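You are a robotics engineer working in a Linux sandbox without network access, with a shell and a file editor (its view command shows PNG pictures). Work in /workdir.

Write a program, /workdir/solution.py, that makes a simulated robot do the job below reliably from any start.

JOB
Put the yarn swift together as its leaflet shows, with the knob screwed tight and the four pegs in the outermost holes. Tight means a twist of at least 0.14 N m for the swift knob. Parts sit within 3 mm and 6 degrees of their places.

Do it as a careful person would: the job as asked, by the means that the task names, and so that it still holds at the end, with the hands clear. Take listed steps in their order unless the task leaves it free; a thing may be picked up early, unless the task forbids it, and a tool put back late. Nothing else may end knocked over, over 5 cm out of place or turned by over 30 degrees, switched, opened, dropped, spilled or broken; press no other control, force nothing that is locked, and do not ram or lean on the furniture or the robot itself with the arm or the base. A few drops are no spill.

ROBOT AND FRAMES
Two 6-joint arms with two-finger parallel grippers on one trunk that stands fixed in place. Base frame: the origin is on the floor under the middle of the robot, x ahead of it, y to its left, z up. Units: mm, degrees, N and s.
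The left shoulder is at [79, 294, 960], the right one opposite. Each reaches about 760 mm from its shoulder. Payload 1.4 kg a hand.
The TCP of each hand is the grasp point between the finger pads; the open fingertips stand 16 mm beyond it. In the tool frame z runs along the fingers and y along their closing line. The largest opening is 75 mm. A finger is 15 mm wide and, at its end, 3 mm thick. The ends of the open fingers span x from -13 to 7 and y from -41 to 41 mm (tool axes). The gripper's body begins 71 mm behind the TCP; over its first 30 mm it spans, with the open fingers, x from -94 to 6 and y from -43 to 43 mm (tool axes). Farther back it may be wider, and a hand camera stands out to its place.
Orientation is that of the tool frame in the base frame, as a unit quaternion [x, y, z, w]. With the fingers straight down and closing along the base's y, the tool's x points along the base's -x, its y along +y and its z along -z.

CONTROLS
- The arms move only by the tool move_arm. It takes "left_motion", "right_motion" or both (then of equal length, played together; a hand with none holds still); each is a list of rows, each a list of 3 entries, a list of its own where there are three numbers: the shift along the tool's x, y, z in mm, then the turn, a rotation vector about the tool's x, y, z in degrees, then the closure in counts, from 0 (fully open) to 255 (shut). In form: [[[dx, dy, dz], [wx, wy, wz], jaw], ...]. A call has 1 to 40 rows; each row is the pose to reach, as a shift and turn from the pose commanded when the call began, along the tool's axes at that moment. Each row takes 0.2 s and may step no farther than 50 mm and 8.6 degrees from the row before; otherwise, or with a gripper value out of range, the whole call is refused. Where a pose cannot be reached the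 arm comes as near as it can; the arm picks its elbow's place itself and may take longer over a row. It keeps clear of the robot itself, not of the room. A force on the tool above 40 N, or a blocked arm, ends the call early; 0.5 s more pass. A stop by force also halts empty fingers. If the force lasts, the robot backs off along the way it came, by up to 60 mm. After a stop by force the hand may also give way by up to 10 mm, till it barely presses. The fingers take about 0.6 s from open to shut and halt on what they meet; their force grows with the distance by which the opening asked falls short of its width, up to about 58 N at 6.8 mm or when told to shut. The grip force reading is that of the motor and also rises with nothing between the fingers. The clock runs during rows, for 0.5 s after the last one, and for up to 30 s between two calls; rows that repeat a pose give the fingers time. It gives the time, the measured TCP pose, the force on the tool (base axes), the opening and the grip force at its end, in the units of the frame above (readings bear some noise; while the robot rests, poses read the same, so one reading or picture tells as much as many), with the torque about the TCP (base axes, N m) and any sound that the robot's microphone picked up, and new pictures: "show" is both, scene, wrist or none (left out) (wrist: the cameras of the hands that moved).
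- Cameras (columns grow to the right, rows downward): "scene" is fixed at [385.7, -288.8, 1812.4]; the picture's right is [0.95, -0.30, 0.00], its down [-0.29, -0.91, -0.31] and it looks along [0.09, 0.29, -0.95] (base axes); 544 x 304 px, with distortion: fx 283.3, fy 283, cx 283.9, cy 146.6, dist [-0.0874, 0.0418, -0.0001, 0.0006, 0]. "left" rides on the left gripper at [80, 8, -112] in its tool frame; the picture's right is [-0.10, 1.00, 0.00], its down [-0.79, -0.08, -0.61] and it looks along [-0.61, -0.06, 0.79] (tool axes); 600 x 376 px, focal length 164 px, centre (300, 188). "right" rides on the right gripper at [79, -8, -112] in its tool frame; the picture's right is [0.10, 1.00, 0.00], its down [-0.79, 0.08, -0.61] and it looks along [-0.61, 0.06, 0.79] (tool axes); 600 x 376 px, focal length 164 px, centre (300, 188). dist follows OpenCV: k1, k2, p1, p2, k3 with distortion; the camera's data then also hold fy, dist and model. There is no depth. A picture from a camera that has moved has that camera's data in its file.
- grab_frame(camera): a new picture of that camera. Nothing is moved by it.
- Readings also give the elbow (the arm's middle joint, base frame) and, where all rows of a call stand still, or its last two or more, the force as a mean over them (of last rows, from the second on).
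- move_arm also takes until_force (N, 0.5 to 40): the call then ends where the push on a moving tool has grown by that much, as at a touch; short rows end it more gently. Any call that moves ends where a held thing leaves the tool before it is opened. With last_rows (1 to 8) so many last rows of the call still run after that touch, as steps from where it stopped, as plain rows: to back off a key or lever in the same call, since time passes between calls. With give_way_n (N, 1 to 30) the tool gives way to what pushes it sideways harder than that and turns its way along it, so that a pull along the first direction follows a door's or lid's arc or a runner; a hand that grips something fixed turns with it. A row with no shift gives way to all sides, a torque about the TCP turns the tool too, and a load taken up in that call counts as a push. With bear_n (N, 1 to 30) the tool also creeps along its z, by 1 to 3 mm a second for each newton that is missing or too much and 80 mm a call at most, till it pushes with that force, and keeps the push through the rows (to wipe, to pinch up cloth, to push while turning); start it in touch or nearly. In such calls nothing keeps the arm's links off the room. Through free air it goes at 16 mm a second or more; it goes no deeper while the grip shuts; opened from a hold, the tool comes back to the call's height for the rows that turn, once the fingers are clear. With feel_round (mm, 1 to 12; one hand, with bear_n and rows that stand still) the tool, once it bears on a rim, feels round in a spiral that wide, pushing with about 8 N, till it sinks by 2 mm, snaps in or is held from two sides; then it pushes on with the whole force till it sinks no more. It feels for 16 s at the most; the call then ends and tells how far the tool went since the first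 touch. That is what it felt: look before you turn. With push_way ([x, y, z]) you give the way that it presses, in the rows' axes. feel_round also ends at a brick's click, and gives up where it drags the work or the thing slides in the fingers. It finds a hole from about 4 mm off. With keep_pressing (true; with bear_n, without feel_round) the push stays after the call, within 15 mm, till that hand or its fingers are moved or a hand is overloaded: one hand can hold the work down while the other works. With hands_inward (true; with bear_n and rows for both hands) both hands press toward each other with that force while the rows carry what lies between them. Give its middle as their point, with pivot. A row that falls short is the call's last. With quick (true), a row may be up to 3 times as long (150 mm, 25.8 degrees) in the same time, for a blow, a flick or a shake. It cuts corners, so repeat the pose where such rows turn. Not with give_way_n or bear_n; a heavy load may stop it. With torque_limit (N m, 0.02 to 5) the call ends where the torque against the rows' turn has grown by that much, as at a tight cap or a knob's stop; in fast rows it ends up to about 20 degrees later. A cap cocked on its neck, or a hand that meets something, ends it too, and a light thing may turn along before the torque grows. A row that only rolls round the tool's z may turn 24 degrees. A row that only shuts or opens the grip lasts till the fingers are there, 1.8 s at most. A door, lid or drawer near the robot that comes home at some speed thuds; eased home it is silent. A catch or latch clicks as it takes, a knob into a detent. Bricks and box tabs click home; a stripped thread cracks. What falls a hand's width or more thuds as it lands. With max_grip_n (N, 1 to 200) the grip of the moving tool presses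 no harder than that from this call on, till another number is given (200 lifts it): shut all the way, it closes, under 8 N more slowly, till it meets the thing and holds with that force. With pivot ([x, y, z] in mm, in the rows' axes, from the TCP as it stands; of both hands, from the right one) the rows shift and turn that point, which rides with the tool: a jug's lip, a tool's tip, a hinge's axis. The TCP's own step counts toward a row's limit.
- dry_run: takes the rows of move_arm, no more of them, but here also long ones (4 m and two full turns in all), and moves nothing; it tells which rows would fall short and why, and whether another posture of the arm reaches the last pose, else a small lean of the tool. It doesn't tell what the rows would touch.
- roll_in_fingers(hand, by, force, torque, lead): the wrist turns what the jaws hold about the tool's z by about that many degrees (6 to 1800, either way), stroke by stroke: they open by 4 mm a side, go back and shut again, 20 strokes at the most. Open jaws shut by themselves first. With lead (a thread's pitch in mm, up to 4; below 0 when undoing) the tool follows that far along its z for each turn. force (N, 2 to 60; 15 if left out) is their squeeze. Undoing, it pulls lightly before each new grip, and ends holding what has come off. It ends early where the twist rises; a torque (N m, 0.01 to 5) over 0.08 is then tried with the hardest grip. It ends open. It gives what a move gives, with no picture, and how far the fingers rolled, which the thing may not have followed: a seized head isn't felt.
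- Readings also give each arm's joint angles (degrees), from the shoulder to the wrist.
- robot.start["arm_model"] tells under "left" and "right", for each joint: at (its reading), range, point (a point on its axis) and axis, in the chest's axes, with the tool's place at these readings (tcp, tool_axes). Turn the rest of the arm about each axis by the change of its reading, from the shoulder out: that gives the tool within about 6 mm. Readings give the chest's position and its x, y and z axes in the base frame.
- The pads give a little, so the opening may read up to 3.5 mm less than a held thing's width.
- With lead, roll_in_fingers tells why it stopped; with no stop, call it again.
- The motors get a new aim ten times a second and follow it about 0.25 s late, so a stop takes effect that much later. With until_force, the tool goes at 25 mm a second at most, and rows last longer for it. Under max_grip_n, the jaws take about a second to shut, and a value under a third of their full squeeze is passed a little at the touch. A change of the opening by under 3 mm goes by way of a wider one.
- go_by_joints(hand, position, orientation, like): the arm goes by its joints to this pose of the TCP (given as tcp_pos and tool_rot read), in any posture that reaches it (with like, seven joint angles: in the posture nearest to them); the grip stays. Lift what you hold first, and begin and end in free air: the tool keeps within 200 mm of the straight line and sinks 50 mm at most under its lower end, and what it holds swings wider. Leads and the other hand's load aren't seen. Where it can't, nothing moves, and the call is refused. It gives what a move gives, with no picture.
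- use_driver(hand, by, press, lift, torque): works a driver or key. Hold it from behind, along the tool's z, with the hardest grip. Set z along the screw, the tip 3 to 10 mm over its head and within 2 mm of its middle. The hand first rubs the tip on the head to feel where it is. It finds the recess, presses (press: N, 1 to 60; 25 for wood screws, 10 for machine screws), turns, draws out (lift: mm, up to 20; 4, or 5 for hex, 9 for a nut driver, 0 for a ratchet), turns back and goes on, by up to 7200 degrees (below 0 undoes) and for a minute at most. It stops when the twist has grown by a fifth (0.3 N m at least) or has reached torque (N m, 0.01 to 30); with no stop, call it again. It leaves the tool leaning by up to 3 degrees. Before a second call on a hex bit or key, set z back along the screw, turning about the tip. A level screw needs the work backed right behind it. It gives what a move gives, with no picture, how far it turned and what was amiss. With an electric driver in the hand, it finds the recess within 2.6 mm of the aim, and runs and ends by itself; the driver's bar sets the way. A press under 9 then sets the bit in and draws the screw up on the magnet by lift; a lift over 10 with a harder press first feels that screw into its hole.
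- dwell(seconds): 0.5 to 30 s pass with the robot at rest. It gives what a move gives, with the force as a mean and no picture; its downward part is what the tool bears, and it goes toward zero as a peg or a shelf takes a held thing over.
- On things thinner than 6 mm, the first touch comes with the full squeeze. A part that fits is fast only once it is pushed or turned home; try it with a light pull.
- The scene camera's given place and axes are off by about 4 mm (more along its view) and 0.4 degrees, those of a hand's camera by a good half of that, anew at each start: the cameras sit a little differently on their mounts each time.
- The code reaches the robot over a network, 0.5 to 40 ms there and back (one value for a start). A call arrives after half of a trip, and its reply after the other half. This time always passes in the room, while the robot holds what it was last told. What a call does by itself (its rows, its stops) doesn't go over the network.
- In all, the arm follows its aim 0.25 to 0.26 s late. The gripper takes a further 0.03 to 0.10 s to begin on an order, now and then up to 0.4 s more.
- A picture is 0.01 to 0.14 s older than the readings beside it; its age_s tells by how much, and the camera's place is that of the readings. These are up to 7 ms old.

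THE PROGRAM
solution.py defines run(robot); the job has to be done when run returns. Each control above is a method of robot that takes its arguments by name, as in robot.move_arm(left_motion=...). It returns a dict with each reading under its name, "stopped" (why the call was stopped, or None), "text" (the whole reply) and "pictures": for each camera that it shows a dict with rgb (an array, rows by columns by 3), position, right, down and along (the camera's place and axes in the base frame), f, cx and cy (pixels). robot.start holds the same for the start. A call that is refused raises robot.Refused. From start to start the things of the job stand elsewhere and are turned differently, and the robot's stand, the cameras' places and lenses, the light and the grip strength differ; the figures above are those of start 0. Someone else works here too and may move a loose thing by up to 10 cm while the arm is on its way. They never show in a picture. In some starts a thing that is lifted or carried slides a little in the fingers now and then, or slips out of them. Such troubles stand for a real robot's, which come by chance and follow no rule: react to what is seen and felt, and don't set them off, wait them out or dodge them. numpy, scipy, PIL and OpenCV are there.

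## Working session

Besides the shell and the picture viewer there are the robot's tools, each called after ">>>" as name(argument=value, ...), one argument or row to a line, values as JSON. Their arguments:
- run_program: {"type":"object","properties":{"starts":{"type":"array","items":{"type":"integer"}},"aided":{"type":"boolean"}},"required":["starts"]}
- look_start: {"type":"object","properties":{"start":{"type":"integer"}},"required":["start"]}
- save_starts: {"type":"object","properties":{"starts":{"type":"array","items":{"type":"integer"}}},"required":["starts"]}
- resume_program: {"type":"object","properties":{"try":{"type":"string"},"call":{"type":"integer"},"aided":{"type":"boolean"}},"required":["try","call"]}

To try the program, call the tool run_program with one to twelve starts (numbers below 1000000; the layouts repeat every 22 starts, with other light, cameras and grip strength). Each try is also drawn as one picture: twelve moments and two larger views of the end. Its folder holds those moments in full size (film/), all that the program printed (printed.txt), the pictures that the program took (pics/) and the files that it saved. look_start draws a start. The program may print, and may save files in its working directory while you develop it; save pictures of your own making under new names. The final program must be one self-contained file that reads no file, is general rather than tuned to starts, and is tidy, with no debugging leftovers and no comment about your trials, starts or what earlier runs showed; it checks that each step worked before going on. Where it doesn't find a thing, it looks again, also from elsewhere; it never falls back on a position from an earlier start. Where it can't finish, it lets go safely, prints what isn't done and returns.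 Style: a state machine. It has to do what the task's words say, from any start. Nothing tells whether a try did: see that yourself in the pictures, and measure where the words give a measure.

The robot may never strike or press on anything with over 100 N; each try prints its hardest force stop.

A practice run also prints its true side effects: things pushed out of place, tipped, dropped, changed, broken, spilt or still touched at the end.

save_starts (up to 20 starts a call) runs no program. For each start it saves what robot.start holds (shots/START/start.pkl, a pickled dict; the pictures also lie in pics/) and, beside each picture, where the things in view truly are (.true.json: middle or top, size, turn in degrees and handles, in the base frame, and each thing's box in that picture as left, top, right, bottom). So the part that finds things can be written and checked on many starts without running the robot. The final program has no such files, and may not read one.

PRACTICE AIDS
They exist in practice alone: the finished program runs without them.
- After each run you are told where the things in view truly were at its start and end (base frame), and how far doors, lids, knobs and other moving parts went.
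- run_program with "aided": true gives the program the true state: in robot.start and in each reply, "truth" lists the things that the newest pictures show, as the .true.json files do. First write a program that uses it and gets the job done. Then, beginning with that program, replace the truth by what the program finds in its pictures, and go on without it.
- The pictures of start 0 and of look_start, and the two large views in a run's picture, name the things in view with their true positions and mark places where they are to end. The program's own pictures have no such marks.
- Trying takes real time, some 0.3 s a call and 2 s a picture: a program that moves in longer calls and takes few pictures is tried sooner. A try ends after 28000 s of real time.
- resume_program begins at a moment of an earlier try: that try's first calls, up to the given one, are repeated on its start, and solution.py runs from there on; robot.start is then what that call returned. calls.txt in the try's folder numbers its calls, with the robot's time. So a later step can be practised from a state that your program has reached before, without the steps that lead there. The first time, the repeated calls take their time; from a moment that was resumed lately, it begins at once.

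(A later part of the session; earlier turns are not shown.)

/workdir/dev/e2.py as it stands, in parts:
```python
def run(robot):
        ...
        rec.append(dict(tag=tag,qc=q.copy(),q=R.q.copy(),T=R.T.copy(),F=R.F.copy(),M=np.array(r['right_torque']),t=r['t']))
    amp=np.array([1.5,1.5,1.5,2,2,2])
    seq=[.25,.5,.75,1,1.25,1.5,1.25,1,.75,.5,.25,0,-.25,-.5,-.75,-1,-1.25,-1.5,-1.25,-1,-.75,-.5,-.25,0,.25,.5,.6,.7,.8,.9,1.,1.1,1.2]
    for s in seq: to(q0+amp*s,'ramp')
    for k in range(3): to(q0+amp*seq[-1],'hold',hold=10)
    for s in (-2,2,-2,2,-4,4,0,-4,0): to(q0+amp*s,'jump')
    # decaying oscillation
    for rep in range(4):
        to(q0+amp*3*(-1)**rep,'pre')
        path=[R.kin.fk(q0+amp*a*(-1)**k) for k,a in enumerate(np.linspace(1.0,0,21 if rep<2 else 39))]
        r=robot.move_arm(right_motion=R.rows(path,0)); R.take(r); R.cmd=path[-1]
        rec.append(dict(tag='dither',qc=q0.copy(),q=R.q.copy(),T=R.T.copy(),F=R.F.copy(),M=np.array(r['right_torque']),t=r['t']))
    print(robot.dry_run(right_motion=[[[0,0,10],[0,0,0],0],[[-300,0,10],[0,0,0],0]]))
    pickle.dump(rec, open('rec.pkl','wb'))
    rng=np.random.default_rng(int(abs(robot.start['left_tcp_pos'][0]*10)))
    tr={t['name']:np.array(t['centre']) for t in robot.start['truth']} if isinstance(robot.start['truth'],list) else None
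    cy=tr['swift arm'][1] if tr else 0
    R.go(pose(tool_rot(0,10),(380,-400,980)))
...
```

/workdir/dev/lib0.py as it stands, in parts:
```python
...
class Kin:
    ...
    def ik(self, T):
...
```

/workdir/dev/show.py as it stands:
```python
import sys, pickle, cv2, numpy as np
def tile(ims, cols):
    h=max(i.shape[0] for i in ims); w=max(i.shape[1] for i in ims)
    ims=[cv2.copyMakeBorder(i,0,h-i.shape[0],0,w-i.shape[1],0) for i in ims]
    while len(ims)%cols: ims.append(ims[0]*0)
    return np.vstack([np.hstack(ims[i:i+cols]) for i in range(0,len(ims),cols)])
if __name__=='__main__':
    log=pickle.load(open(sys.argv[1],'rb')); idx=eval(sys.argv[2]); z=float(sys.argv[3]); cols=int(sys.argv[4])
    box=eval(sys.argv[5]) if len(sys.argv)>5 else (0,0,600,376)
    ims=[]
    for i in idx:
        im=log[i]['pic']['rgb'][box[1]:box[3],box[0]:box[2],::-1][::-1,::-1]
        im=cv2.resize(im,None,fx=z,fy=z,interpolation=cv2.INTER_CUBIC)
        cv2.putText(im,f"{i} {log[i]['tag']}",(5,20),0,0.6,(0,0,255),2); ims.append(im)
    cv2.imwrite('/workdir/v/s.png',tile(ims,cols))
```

>>> run_program(
  starts=[0,1],
  aided=true,
)

```text
start 0: the program crashed; ended at 47 s after 48 calls; force stops 0; side effects: none; picture: runs/005_start0/film.png
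truly, at the start (base frame, mm): cross foot middle [373.0, -214.0, 759.0], turned 83.0 degrees; nylon spacer middle [526.0, -386.0, 757.0], turned -2.0 degrees; wooden washer middle [543.0, -237.0, 755.0], turned 76.0 degrees; swift arm middle [587.0, 53.0, 758.0], turned -90.0 degrees; swift arm middle [648.0, -7.0, 758.0], turned -90.0 degrees; skein peg middle [472.0, 353.0, 816.0], turned -90.0 degrees; skein peg middle [472.0, 303.0, 816.0], turned -90.0 degrees; skein peg middle [472.0, 253.0, 816.0], turned -90.0 degrees; skein peg middle [472.0, 203.0, 816.0], turned -90.0 degrees; swift knob middle [565.0, -291.0, 759.0], turned -40.0 degrees; swift base middle [472.0, 23.0, 790.0], turned -45.0 degrees; blue parts board middle [522.0, 23.0, 754.0], turned -90.0 degrees
truly, at the end (base frame, mm): cross foot middle [373.0, -214.0, 759.0], turned 83.0 degrees; nylon spacer middle [526.0, -386.0, 757.0], turned -2.0 degrees; wooden washer middle [543.0, -237.0, 755.0], turned 76.0 degrees; swift arm middle [587.0, 53.0, 758.0], turned -90.0 degrees; swift arm middle [648.0, -7.0, 758.0], turned -90.0 degrees; skein peg middle [472.0, 353.0, 816.0], turned -90.0 degrees; skein peg middle [472.0, 303.0, 816.0], turned -90.0 degrees; skein peg middle [472.0, 253.0, 816.0], turned -90.0 degrees; skein peg middle [472.0, 203.0, 816.0], turned -90.0 degrees; swift knob middle [565.0, -291.0, 759.0], turned -40.0 degrees; swift base middle [472.0, 23.0, 790.0], turned -45.0 degrees; blue parts board middle [522.0, 23.0, 754.0], turned -90.0 degrees
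Traceback (most recent call last):
  File "solution.py", line 141, in run
    r=robot.move_arm(right_motion=R.rows(path,0)); R.take(r); R.cmd=path[-1]
Refused: row 1 steps farther than a row can; nothing moved

start 1: the program crashed; ended at 46 s after 48 calls; force stops 0; side effects: none; picture: runs/005_start1/film.png
truly, at the start (base frame, mm): cross foot middle [391.0, -382.0, 759.0], turned -104.0 degrees; nylon spacer middle [568.0, -408.0, 760.0], turned 27.0 degrees; wooden washer middle [631.0, -457.0, 755.0], turned -116.0 degrees; swift arm middle [587.0, -97.0, 758.0], turned -90.0 degrees; swift arm middle [648.0, -157.0, 758.0], turned -90.0 degrees; skein peg middle [472.0, 203.0, 816.0], turned -90.0 degrees; skein peg middle [472.0, 153.0, 816.0], turned -90.0 degrees; skein peg middle [472.0, 103.0, 816.0], turned -90.0 degrees; skein peg middle [472.0, 53.0, 816.0], turned -90.0 degrees; swift knob middle [536.0, -468.0, 759.0], turned 136.0 degrees; swift base middle [472.0, -127.0, 790.0], turned -45.0 degrees; blue parts board middle [522.0, -127.0, 754.0], turned -90.0 degrees
truly, at the end (base frame, mm): cross foot middle [391.0, -382.0, 759.0], turned -104.0 degrees; nylon spacer middle [568.0, -408.0, 760.0], turned 27.0 degrees; wooden washer middle [631.0, -457.0, 755.0], turned -116.0 degrees; swift arm middle [587.0, -97.0, 758.0], turned -90.0 degrees; swift arm middle [648.0, -157.0, 758.0], turned -90.0 degrees; skein peg middle [472.0, 203.0, 816.0], turned -90.0 degrees; skein peg middle [472.0, 153.0, 816.0], turned -90.0 degrees; skein peg middle [472.0, 103.0, 816.0], turned -90.0 degrees; skein peg middle [472.0, 53.0, 816.0], turned -90.0 degrees; swift knob middle [536.0, -468.0, 759.0], turned 136.0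 degrees; swift base middle [472.0, -127.0, 790.0], turned -45.0 degrees; blue parts board middle [522.0, -127.0, 754.0], turned -90.0 degrees; yarn swift leaflet middle [835.0, -53.0, 873.0], turned -91.0 degrees
Traceback (most recent call last):
  File "solution.py", line 141, in run
    r=robot.move_arm(right_motion=R.rows(path,0)); R.take(r); R.cmd=path[-1]
Refused: row 1 steps farther than a row can; nothing moved
```

```bash
cd /workdir; sed -i "s/to(q0+amp\*3\*(-1)\*\*rep,'pre')/to(q0+amp*3*(-1)**rep,'pre0'); to(q0+amp*0.5*(-1)**rep,'pre')/; s/np.linspace(1.0,0,21/np.linspace(0.8,0,21/" dev/e2.py; cat dev/lib0.py dev/e2.py > solution.py
```

```text
(no output)
```

>>> run_program(
  starts=[0,1],
  aided=true,
)

```text
start 0: the program ran to its end; ended at 243 s after 150 calls; force stops 0; side effects: none; picture: runs/006_start0/film.png
truly, at the start (base frame, mm): cross foot middle [373.0, -214.0, 759.0], turned 83.0 degrees; nylon spacer middle [526.0, -386.0, 757.0], turned -2.0 degrees; wooden washer middle [543.0, -237.0, 755.0], turned 76.0 degrees; swift arm middle [587.0, 53.0, 758.0], turned -90.0 degrees; swift arm middle [648.0, -7.0, 758.0], turned -90.0 degrees; skein peg middle [472.0, 353.0, 816.0], turned -90.0 degrees; skein peg middle [472.0, 303.0, 816.0], turned -90.0 degrees; skein peg middle [472.0, 253.0, 816.0], turned -90.0 degrees; skein peg middle [472.0, 203.0, 816.0], turned -90.0 degrees; swift knob middle [565.0, -291.0, 759.0], turned -40.0 degrees; swift base middle [472.0, 23.0, 790.0], turned -45.0 degrees; blue parts board middle [522.0, 23.0, 754.0], turned -90.0 degrees
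truly, at the end (base frame, mm): cross foot middle [373.0, -214.0, 759.0], turned 83.0 degrees; nylon spacer middle [526.0, -386.0, 757.0], turned -2.0 degrees; wooden washer middle [543.0, -237.0, 755.0], turned 76.0 degrees; swift arm middle [587.0, 53.0, 758.0], turned -90.0 degrees; swift arm middle [648.0, -7.0, 758.0], turned -90.0 degrees; skein peg middle [472.0, 353.0, 816.0], turned -90.0 degrees; skein peg middle [472.0, 303.0, 816.0], turned -90.0 degrees; skein peg middle [472.0, 253.0, 816.0], turned -90.0 degrees; skein peg middle [472.0, 203.0, 816.0], turned -90.0 degrees; swift knob middle [565.0, -291.0, 759.0], turned -40.0 degrees; swift base middle [472.0, 23.0, 790.0], turned -45.0 degrees; blue parts board middle [522.0, 23.0, 754.0], turned -90.0 degrees; teal t-shirt middle [611.0, -725.0, 759.0], its own corners (two of the hem, then the upper outer ends) [[630.0, -733.0, 741.0], [592.0, -672.0, 741.0], [571.0, -636.0, 747.0], [687.0, -804.0, 741.0]], the middle of its top edge [610.0, -599.0, 742.0], 26% lying open
{'stopped': None, 'text': "right hand would fall short: row 2 (row 2: the arm can't take that pose from this posture; short by 217.0 mm and 0.0 degrees; no clear posture reaches the last pose from here)", 'right hand would fall short': "row 2 (row 2: the arm can't take that pose from this posture; short by 217.0 mm and 0.0 degrees; no clear posture reaches the last pose from here)", 'truth': [{'name': 'cross foot', 'centre': [373.0, -214.0, 759.0], 'size': [220.0, 36.0, 20.0], 'yaw': 83.0, 'tilt': 0, 'foot_top_z': [749.0, 769.0]}, {'name': 'nylon spacer', 'centre': [526.0, -386.0, 757.0], 'size': [36.0, 34.0, 22.0], 'yaw': -2.0, 'tilt': 26, 'foot_top_z': [739.0, 775.0]}, {'name': 'wooden washer', 'centre': [543.0, -237.0, 755.0],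 'size': [28.0, 27.0, 12.0], 'yaw': 76.0, 'tilt': 0, 'foot_top_z': [749.0, 761.0]}, {'name': 'swift arm', 'centre': [587.0, 53.0, 758.0], 'size': [440.0, 30.0, 18.0], 'yaw': -90.0, 'tilt': 0, 'foot_top_z': [749.0, 767.0]}, {'name': 'swift arm', 'centre': [648.0, -7.0, 758.0], 'size': [440.0, 30.0, 18.0], 'yaw': -90.0, 'tilt': 180, 'foot_top_z': [749.0, 767.0]}, {'name': 'skein peg', 'centre': [472.0, 353.0, 816.0], 'size': [18.0, 18.0, 126.0], 'yaw': -90.0, 'tilt': 0, 'foot_top_z': [753.0, 879.0]}, {'name': 'skein peg', 'centre': [472.0, 303.0, 816.0], 'size': [18.0, 18.0, 126.0], 'yaw': -90.0, 'tilt': 0, 'foot_top_z': [753.0, 879.0]}, {'name': 'skein peg', 'centre': [472.0, 253.0, 816.0], 'size': [18.0, 18.0, 126.0], 'yaw': -90.0, 'tilt': 0, 'foot_top_z': [753.0, 879.0]}, {'name': 'skein peg', 'centre': [472.0, 203.0, 816.0], 'size': [18.0, 18.0, 126.0], 'yaw': -90.0, 'tilt': 0, 'foot_top_z': [753.0, 879.0]}, {'name': 'swift knob', 'centre': [565.0, -291.0, 759.0], 'size': [32.0, 32.0, 20.0], 'yaw': -40.0, 'tilt': 0, 'foot_top_z': [749.0, 769.0]}, {'name': 'swift base', 'centre': [472.0, 23.0, 790.0], 'size': [220.0, 36.0, 82.0], 'yaw': -45.0, 'tilt': 0, 'foot_top_z': [749.0, 831.0]}, {'name': 'blue parts board', 'centre': [522.0, 23.0, 754.0], 'size': [800.0, 300.0, 29.0], 'yaw': -90.0, 'tilt': 0, 'foot_top_z': [740.0, 769.0]}, {'name': 'yarn swift leaflet', 'centre': [857.0, 79.0, 873.0], 'size': [420.0, 193.0, 265.0], 'yaw': -78.0, 'tilt': 0, 'foot_top_z': [740.0, 1005.0]}], 'pictures': {}}

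start 1: the program ran to its end; ended at 241 s after 150 calls; force stops 0; side effects: none; picture: runs/006_start1/film.png
truly, at the start (base frame, mm): cross foot middle [391.0, -382.0, 759.0], turned -104.0 degrees; nylon spacer middle [568.0, -408.0, 760.0], turned 27.0 degrees; wooden washer middle [631.0, -457.0, 755.0], turned -116.0 degrees; swift arm middle [587.0, -97.0, 758.0], turned -90.0 degrees; swift arm middle [648.0, -157.0, 758.0], turned -90.0 degrees; skein peg middle [472.0, 203.0, 816.0], turned -90.0 degrees; skein peg middle [472.0, 153.0, 816.0], turned -90.0 degrees; skein peg middle [472.0, 103.0, 816.0], turned -90.0 degrees; skein peg middle [472.0, 53.0, 816.0], turned -90.0 degrees; swift knob middle [536.0, -468.0, 759.0], turned 136.0 degrees; swift base middle [472.0, -127.0, 790.0], turned -45.0 degrees; blue parts board middle [522.0, -127.0, 754.0], turned -90.0 degrees
truly, at the end (base frame, mm): cross foot middle [391.0, -382.0, 759.0], turned -104.0 degrees; nylon spacer middle [568.0, -408.0, 760.0], turned 27.0 degrees; wooden washer middle [631.0, -457.0, 755.0], turned -116.0 degrees; swift arm middle [587.0, -97.0, 758.0], turned -90.0 degrees; swift arm middle [648.0, -157.0, 758.0], turned -90.0 degrees; skein peg middle [472.0, 203.0, 816.0], turned -90.0 degrees; skein peg middle [472.0, 153.0, 816.0], turned -90.0 degrees; skein peg middle [472.0, 103.0, 816.0], turned -90.0 degrees; skein peg middle [472.0, 53.0, 816.0], turned -90.0 degrees; swift knob middle [536.0, -468.0, 759.0], turned 136.0 degrees; swift base middle [472.0, -127.0, 790.0], turned -45.0 degrees; blue parts board middle [522.0, -127.0, 754.0], turned -90.0 degrees
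{'stopped': None, 'text': "right hand would fall short: row 2 (row 2: the arm can't take that pose from this posture; short by 217.0 mm and 0.0 degrees; no clear posture reaches the last pose from here)", 'right hand would fall short': "row 2 (row 2: the arm can't take that pose from this posture; short by 217.0 mm and 0.0 degrees; no clear posture reaches the last pose from here)", 'truth': [{'name': 'cross foot', 'centre': [391.0, -382.0, 759.0], 'size': [220.0, 36.0, 20.0], 'yaw': -104.0, 'tilt': 0, 'foot_top_z': [749.0, 769.0]}, {'name': 'nylon spacer', 'centre': [568.0, -408.0, 760.0], 'size': [36.0, 34.0, 22.0], 'yaw': 27.0, 'tilt': 0, 'foot_top_z': [749.0, 771.0]}, {'name': 'wooden washer', 'centre': [631.0, -457.0, 755.0], 'size': [28.0, 27.0, 12.0], 'yaw': -116.0, 'tilt': 0, 'foot_top_z': [749.0, 761.0]}, {'name': 'swift arm', 'centre': [587.0, -97.0, 758.0], 'size': [440.0, 30.0, 18.0], 'yaw': -90.0, 'tilt': 0, 'foot_top_z': [749.0, 767.0]}, {'name': 'swift arm', 'centre': [648.0, -157.0, 758.0], 'size': [440.0, 30.0, 18.0], 'yaw': -90.0, 'tilt': 180, 'foot_top_z': [749.0, 767.0]}, {'name': 'skein peg', 'centre': [472.0, 203.0, 816.0], 'size': [18.0, 18.0, 126.0], 'yaw': -90.0, 'tilt': 0, 'foot_top_z': [753.0, 879.0]}, {'name': 'skein peg', 'centre': [472.0, 153.0, 816.0], 'size': [18.0, 18.0, 126.0], 'yaw': -90.0, 'tilt': 0, 'foot_top_z': [753.0, 879.0]}, {'name': 'skein peg', 'centre': [472.0, 103.0, 816.0], 'size': [18.0, 18.0, 126.0], 'yaw': -90.0, 'tilt': 0, 'foot_top_z': [753.0, 879.0]}, {'name': 'skein peg', 'centre': [472.0, 53.0, 816.0], 'size': [18.0, 18.0, 126.0], 'yaw': -90.0, 'tilt': 0, 'foot_top_z': [753.0, 879.0]}, {'name': 'swift knob', 'centre': [536.0, -468.0, 759.0], 'size': [32.0, 32.0, 20.0], 'yaw': 136.0, 'tilt': 0, 'foot_top_z': [749.0, 769.0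]}, {'name': 'swift base', 'centre': [472.0, -127.0, 790.0], 'size': [220.0, 36.0, 82.0], 'yaw': -45.0, 'tilt': 0, 'foot_top_z': [749.0, 831.0]}, {'name': 'blue parts board', 'centre': [522.0, -127.0, 754.0], 'size': [800.0, 300.0, 29.0], 'yaw': -90.0, 'tilt': 0, 'foot_top_z': [740.0, 769.0]}, {'name': 'yarn swift leaflet', 'centre': [835.0, -53.0, 873.0], 'size': [420.0, 193.0, 265.0], 'yaw': -91.0, 'tilt': 0, 'foot_top_z': [740.0, 1005.0]}], 'pictures': {}}
```

```bash
cd /workdir; cat > dev/t2.py <<'E'
exec(open('dev/lib0.py').read())
np.set_printoptions(linewidth=200,suppress=True,precision=2)
for s in (0,1):
    rec=pickle.load(open(f'runs/006_start{s}/rec.pkl','rb'))
    k=Kin(pickle.load(open(f'runs/006_start{s}/start.pkl','rb')),'right')
    q0=rec[11]['qc']
    for r in rec[:: 1] if s==0 else rec[33:]:
        q=k.ik(r['T'])[0]
        print(f"{r['tag']:6s}{(r['qc']-q0)[0]:6.2f}", 'lag',' '.join(f'{v:5.2f}' for v in r['qc']-q), ' F',r['F'], f"{r['t']:.1f}")
E
python3 dev/t2.py
```

```text
ramp    0.38 lag  0.08  0.86 -1.06  0.57  0.40  0.30  F [1.1 0.3 0.9] 3.4
ramp    0.75 lag  0.20  0.77 -0.67  0.40  0.56  0.43  F [-1.9 -0.5 -1.1] 4.1
ramp    1.12 lag  0.33  0.78 -0.16  0.46  0.64  0.48  F [-4.4 -1.6 -0.6] 4.8
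ramp    1.50 lag  0.06  0.80 -0.09  0.89  0.31  0.16  F [-0.5 -1.5  0.2] 5.5
ramp    1.88 lag  0.02  0.71 -0.22  0.72  0.27  0.37  F [-3.5 -2.1 -0.8] 6.2
ramp    2.25 lag  0.01  0.58  0.14  0.61  0.45  0.13  F [-0.4 -1.5  1.3] 6.9
ramp    1.88 lag -0.03  0.14 -0.10 -0.01  0.23 -0.29  F [2.  1.  0.5] 7.7
ramp    1.50 lag -0.27 -0.27 -0.45 -0.45  0.00 -0.33  F [-1.   0.5 -1.3] 8.4
ramp    1.12 lag -0.30 -0.68 -0.37 -0.60 -0.25 -0.48  F [ 3.6  1.4 -0.8] 9.2
ramp    0.75 lag -0.31 -1.00 -0.51 -0.65 -0.48 -0.51  F [-3.4 -0.3 -2.1] 9.9
ramp    0.38 lag -0.15 -1.04 -0.70 -0.29 -0.54 -0.35  F [-0.6  0.  -2.2] 10.6
ramp    0.00 lag -0.19 -1.14 -0.34 -0.32 -0.53 -0.42  F [-1.   1.6 -1.2] 11.3
ramp   -0.38 lag  0.01 -0.75 -0.58  0.00 -0.50 -0.37  F [ 1.4  1.6 -1. ] 12.0
ramp   -0.75 lag -0.21 -0.94 -0.21 -0.42 -0.50 -0.40  F [4.3 1.7 0. ] 12.8
ramp   -1.12 lag -0.19 -1.24 -0.17 -0.98 -0.48 -0.45  F [-1.2  0.9 -2.2] 13.6
ramp   -1.50 lag -0.41 -0.88 -0.44 -0.31 -0.76 -0.68  F [ 0.8  2.4 -0.5] 14.3
ramp   -1.88 lag -0.26 -0.89 -0.68 -0.08 -0.67 -0.61  F [-0.4  0.4 -1.1] 15.0
ramp   -2.25 lag -0.15 -0.92 -0.86 -0.51 -0.60 -0.48  F [-0.3  0.5 -1.5] 15.7
ramp   -1.88 lag  0.15 -0.43 -0.67  0.38 -0.28 -0.04  F [ 0.8  0.1 -0.9] 16.4
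ramp   -1.50 lag  0.37 -0.02 -0.38  0.47  0.27  0.54  F [-0.7 -0.6 -0.6] 17.1
ramp   -1.12 lag  0.37  0.26  0.15  0.45  0.44  0.48  F [ 0.4 -0.2  1.8] 17.8
ramp   -0.75 lag  0.33  0.63  0.24  0.49  0.52  0.38  F [-2.7 -1.4 -0.3] 18.5
ramp   -0.38 lag  0.36  0.91 -0.11  0.94  0.46  0.49  F [0.4 0.3 1.4] 19.2
ramp    0.00 lag  0.30  0.80  0.01  0.58  0.36  0.37  F [-4.1 -0.7 -1. ] 20.0
ramp    0.38 lag  0.35  0.65  0.48  0.40  0.48  0.46  F [ 1.1 -0.6  1.6] 20.7
ramp    0.75 lag  0.14  0.44  0.44  0.40  0.28  0.32  F [0.4 0.3 0.9] 21.4
ramp    0.90 lag  0.15  0.41  0.35  0.51  0.29  0.25  F [-1.3 -0.8  0.8] 22.1
ramp    1.05 lag  0.10  0.44  0.41  0.54  0.29  0.27  F [-3.  -1.4  0.1] 22.8
ramp    1.20 lag  0.17  0.48  0.43  0.59  0.29  0.17  F [ 2.  -0.3  1.5] 23.5
ramp    1.35 lag  0.18  0.27  0.37  0.41  0.43  0.34  F [-0.6  0.6  0.7] 24.2
ramp    1.50 lag  0.24  0.24  0.49  0.52  0.29  0.23  F [-0.5 -0.5  1.3] 25.0
ramp    1.65 lag  0.22  0.45  0.42  0.62  0.42  0.49  F [1.9 0.4 1.7] 25.7
ramp    1.80 lag  0.27  0.54  0.14  0.45  0.41  0.35  F [-4.  -2.4 -1. ] 26.5
hold    1.80 lag  0.25  0.57  0.09  0.47  0.40  0.33  F [-0.7 -0.7  0. ] 29.2
hold    1.80 lag  0.19  0.47  0.23  0.29  0.30  0.28  F [-1.8 -1.   0.4] 31.9
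hold    1.80 lag  0.19  0.48  0.18  0.32  0.30  0.27  F [-2.  -0.2  0.5] 34.6
jump   -3.00 lag -0.15 -1.36  0.39 -1.06 -0.46 -0.58  F [-2.8  0.2 -2.2] 35.7
jump    3.00 lag  0.08  1.24 -0.82  0.76  0.30  0.07  F [-0.5 -0.5  1.6] 36.9
jump   -3.00 lag -0.21  0.15 -2.05  0.01 -0.33 -0.42  F [ 4.   1.6 -0.2] 38.0
jump    3.00 lag  0.11  0.59  0.34  0.29  0.43  0.45  F [-0.1 -1.3  0.9] 39.1
jump   -6.00 lag -0.41 -1.08  0.03 -1.19 -0.77 -0.67  F [ 2.3  1.6 -1.4] 40.6
jump    6.00 lag  0.22  0.98  0.16  0.26  0.49  0.31  F [-1.9 -1.3  0.6] 42.4
jump    0.00 lag -0.28 -0.40 -0.60 -0.54 -0.47 -0.39  F [-1.5  0.1 -2.9] 43.5
jump   -6.00 lag -0.18 -1.46  0.53 -1.17 -0.31 -0.56  F [4.4 2.  0.4] 44.7
jump    0.00 lag  0.44  0.38  0.61  0.52  0.41  0.75  F [2.6 0.4 1.8] 45.9
pre0    4.50 lag  0.06  1.06 -0.43  0.82  0.41  0.18  F [-1.5 -1.9  0.2] 46.8
pre     0.75 lag -0.03 -0.72 -0.64 -0.65 -0.33 -0.11  F [-3.4 -0.5 -2.3] 47.7
dither  0.00 lag -0.13 -0.32 -0.06  0.20  0.03 -0.16  F [-4.2 -0.4 -0.6] 52.4
pre0   -4.50 lag -0.49 -1.34 -0.01 -0.62 -0.97 -0.64  F [-3.1 -0.6 -1.6] 53.5
pre    -0.75 lag -0.14  0.19  0.89  0.31  0.39  0.06  F [-1.  -0.5  0.4] 54.4
dither  0.00 lag  0.10  0.04  0.03 -0.00  0.05  0.09  F [1.2 0.8 0.1] 59.1
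pre0    4.50 lag  0.10  0.34  1.04 -0.15  0.46  0.34  F [ 0.1 -0.2  0.9] 60.0
pre     0.75 lag -0.15 -1.02 -0.32 -0.68 -0.46 -0.22  F [-0.3  0.6 -1.2] 61.0
dither  0.00 lag -0.07 -0.21 -0.40  0.07 -0.13 -0.20  F [0.4 0.5 1.2] 69.3
pre0   -4.50 lag -0.07 -0.61 -0.71 -0.04 -0.34 -0.25  F [5.8 1.7 1.8] 70.7
pre    -0.75 lag  0.21  0.58  0.70  0.40  0.25  0.55  F [-3.4 -0.7 -0.3] 71.7
dither  0.00 lag -0.06 -0.22  0.15 -0.23 -0.04 -0.08  F [-0.5  0.1  0.7] 80.0
hold    1.80 lag  0.27  0.70 -0.13  0.19  0.38  0.57  F [-1.7 -1.1  1.2] 28.1
hold    1.80 lag  0.25  0.70 -0.11  0.19  0.39  0.66  F [-2.2 -1.1  0.4] 30.8
hold    1.80 lag  0.23  0.70 -0.15  0.22  0.39  0.64  F [-1.2 -0.3  0.2] 33.5
jump   -3.00 lag -0.40 -1.45  0.13 -0.90 -0.34 -0.48  F [ 1.   0.7 -0.7] 34.6
jump    3.00 lag  0.09  0.93  0.28  0.08  0.26 -0.03  F [-5.  -2.3 -0.7] 35.7
jump   -3.00 lag -0.44 -0.59 -0.85 -0.09 -0.43 -0.50  F [-4.7 -0.9 -2.3] 36.8
jump    3.00 lag  0.53  0.90  0.15  0.66  0.46  0.55  F [ 0.9 -1.1  1.6] 37.9
jump   -6.00 lag -0.37 -0.69 -1.12 -0.11 -0.70 -0.42  F [ 2.3  0.5 -0.3] 39.4
jump    6.00 lag  0.09  0.91  0.03  0.66  0.78  0.33  F [1.1 0.1 0.7] 41.1
jump    0.00 lag -0.33 -0.88 -0.57 -0.11 -0.61 -0.54  F [-0.7 -0.2 -1.4] 42.3
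jump   -6.00 lag -0.24 -0.92 -1.09 -0.02 -0.26 -0.29  F [-4.1  0.3 -2.1] 43.4
jump    0.00 lag  0.06  0.79 -0.20  0.89  0.13 -0.06  F [-4.7 -2.8 -0.4] 44.6
pre0    4.50 lag  0.04  0.11  0.90  0.32  0.43  0.15  F [ 0.7 -0.1  0.7] 45.5
pre     0.75 lag -0.20 -1.37 -0.20 -0.55 -0.34 -0.28  F [-1.1 -0.3 -2.1] 46.4
dither  0.00 lag -0.01 -0.02 -0.12  0.06 -0.07 -0.03  F [-1.  -0.2 -0.9] 51.1
pre0   -4.50 lag -0.14 -1.11 -0.13 -0.70 -0.19 -0.24  F [-1.6  0.3 -1.8] 52.2
pre    -0.75 lag  0.11  0.82  0.06  0.72  0.29  0.10  F [-5.3 -3.1 -0.6] 53.3
dither  0.00 lag  0.04 -0.30 -0.03  0.00 -0.16 -0.20  F [ 1.1 -0.4  0.9] 58.1
pre0    4.50 lag  0.25  0.79  0.56  0.31  0.71  0.25  F [4.2 1.7 0.5] 59.0
pre     0.75 lag -0.24 -1.40 -0.23 -0.36 -0.24 -0.22  F [-3.  -0.5 -1.6] 59.9
dither  0.00 lag -0.01 -0.30 -0.09  0.22  0.08  0.08  F [3.6 1.1 0.7] 68.2
pre0   -4.50 lag -0.18 -1.35  0.54 -1.27 -0.39 -0.10  F [-0.7  0.4 -3.2] 69.3
pre    -0.75 lag  0.35  1.28  0.70  0.20  0.37  0.21  F [ 1.8 -0.2  0.4] 70.2
dither  0.00 lag -0.07 -0.23 -0.00  0.08  0.06  0.02  F [4.9 1.2 0.9] 78.6
```

```bash
cd /workdir; cat > dev/t3.py <<'E'
import pickle, numpy as np, cv2
from show import tile
ims=[]
for side in ('left','right'):
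    A=[pickle.load(open(f'shots/{s}/start.pkl','rb'))['pictures'][side]['rgb'] for s in range(40)]
    log=pickle.load(open('runs/006_start0/log.pkl','rb'))
    B=np.array([l['pic']['rgb'] for l in log if l['side']==side])
    m=np.percentile(B.max(-1),85,axis=0)
    mask=(m<105).astype(np.uint8); mask=cv2.morphologyEx(mask,cv2.MORPH_CLOSE,np.ones((5,5)))
    np.save(f'dev/mask_{side}.npy',cv2.dilate(mask,np.ones((11,11))))
    im=np.median(B,0).astype(np.uint8)[:,:,::-1].copy()
    c=cv2.findContours(mask,0,1)[0]; cv2.drawContours(im,c,-1,(0,255,0),1); ims.append(im)
for i in (3,10,25,33): ims.append(log[i]['pic']['rgb'][:,:,::-1])
cv2.imwrite('v/s.png',tile(ims,2))
l=pickle.load(open('runs/004_start0/log.pkl','rb'))
def crop(i,b,z): return cv2.resize(l[i]['pic']['rgb'][::-1,::-1,::-1][b[1]:b[3],b[0]:b[2]],None,fx=z,fy=z,interpolation=cv2.INTER_CUBIC)
cv2.imwrite('v/s1.png',tile([crop(11,(130,220,210,330),7),crop(10,(120,130,210,240),7),crop(12,(280,225,370,300),7)],3))
E
PYTHONPATH=dev python3 dev/t3.py
```

```text
Traceback (most recent call last):
  File "/workdir/dev/t3.py", line 1, in <module>
    import pickle, numpy as np, cv2
ModuleNotFoundError: No module named 'cv2'
```

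View /workdir/v/s.png

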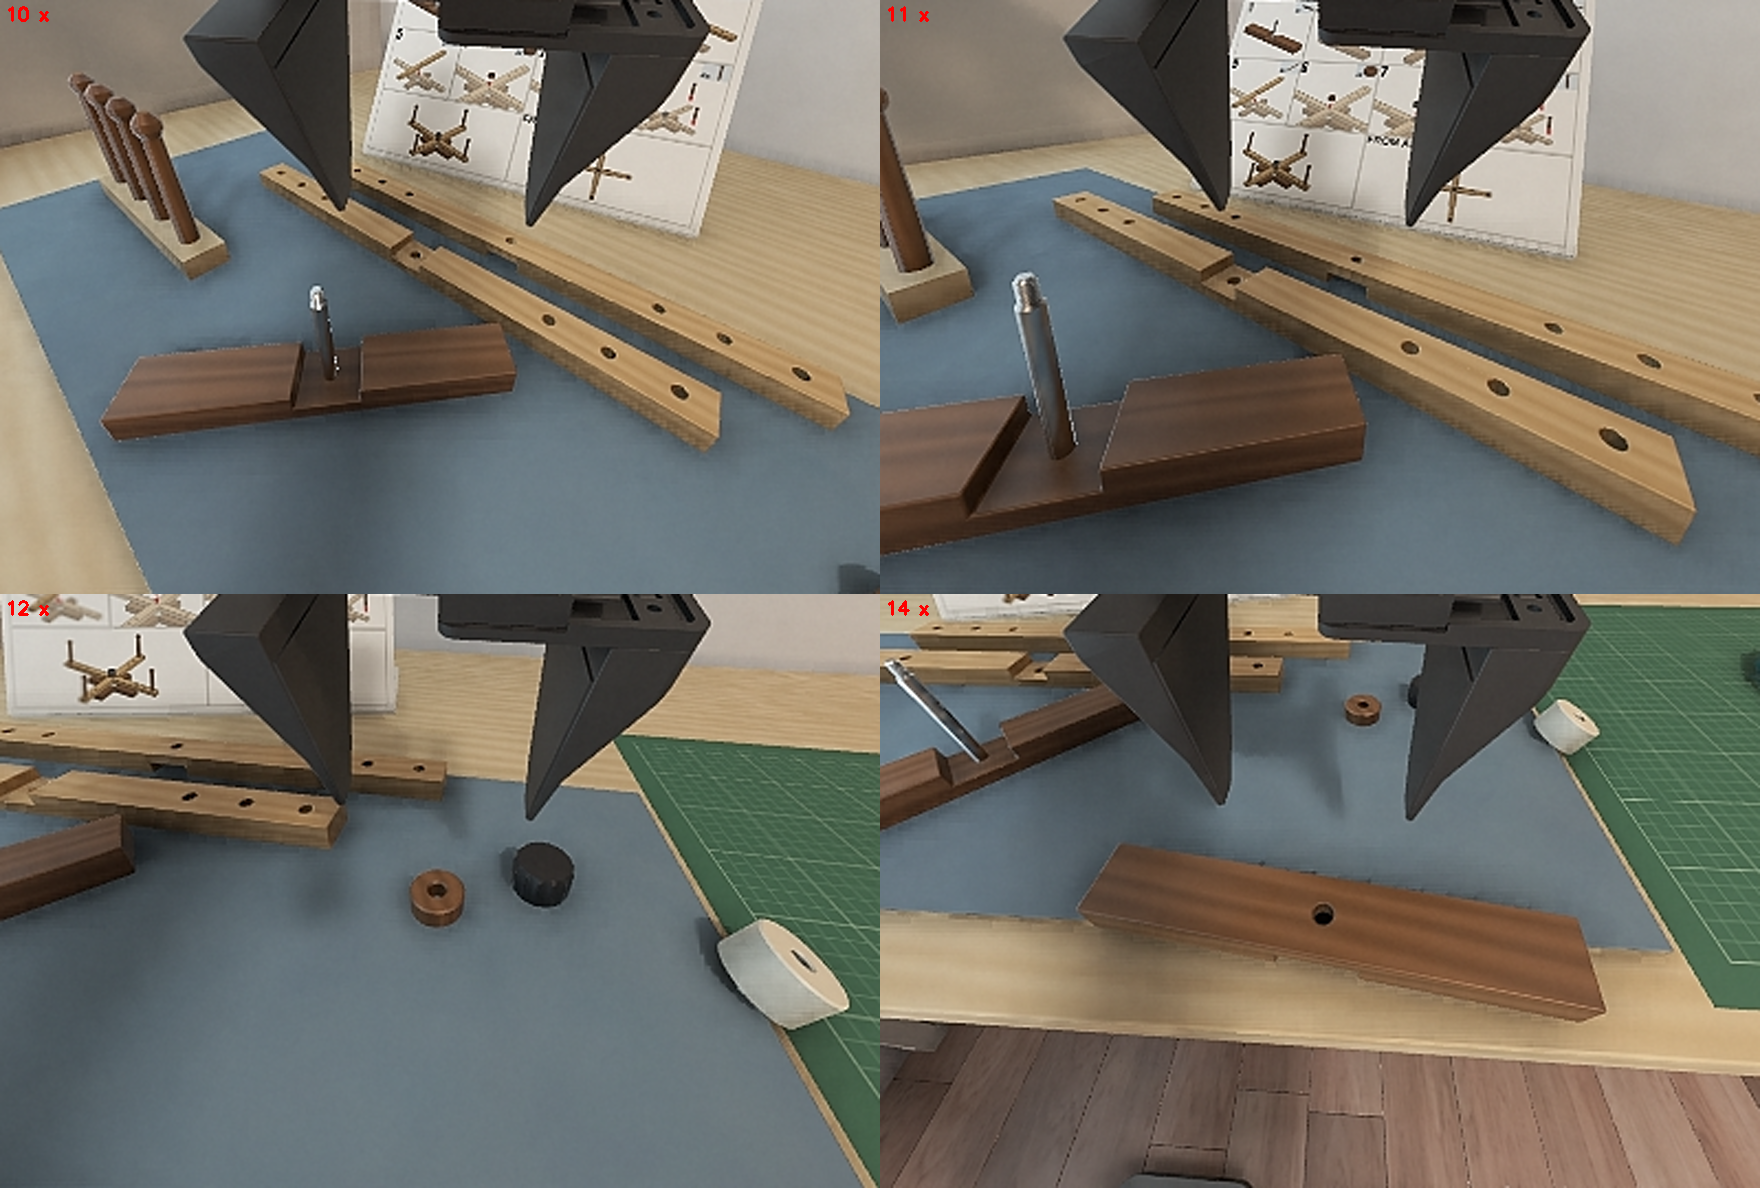

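View /workdir/v/s1.png

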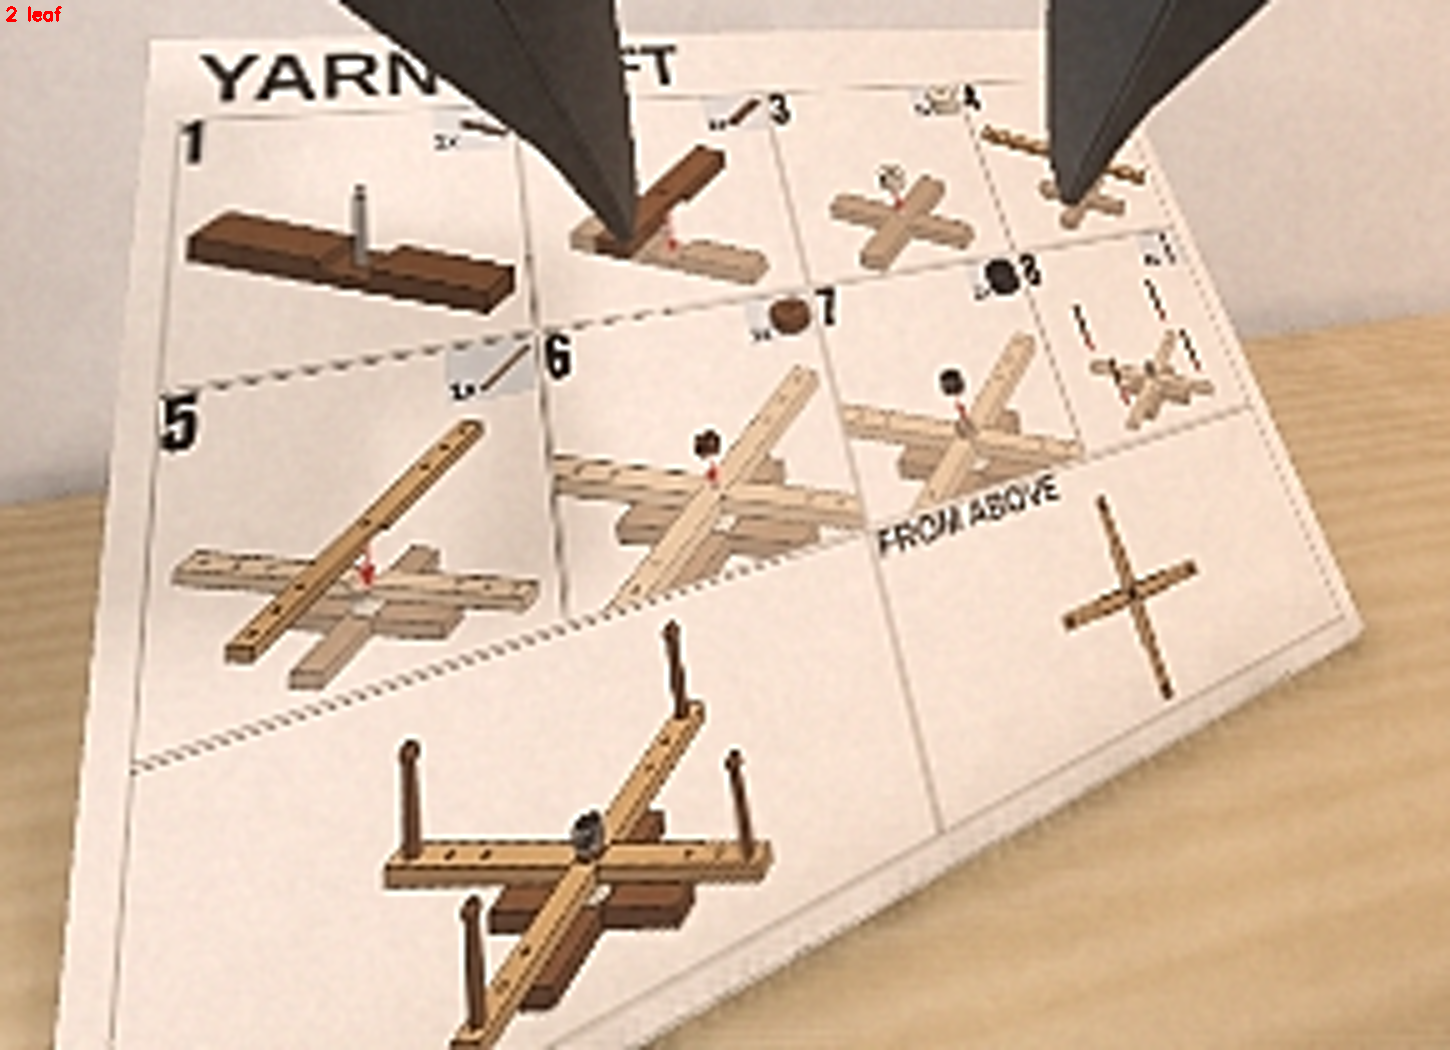

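```bash
cd /workdir; echo $PYTHONPATH; python3 dev/t3.py && echo ok
```

```text
ok
```

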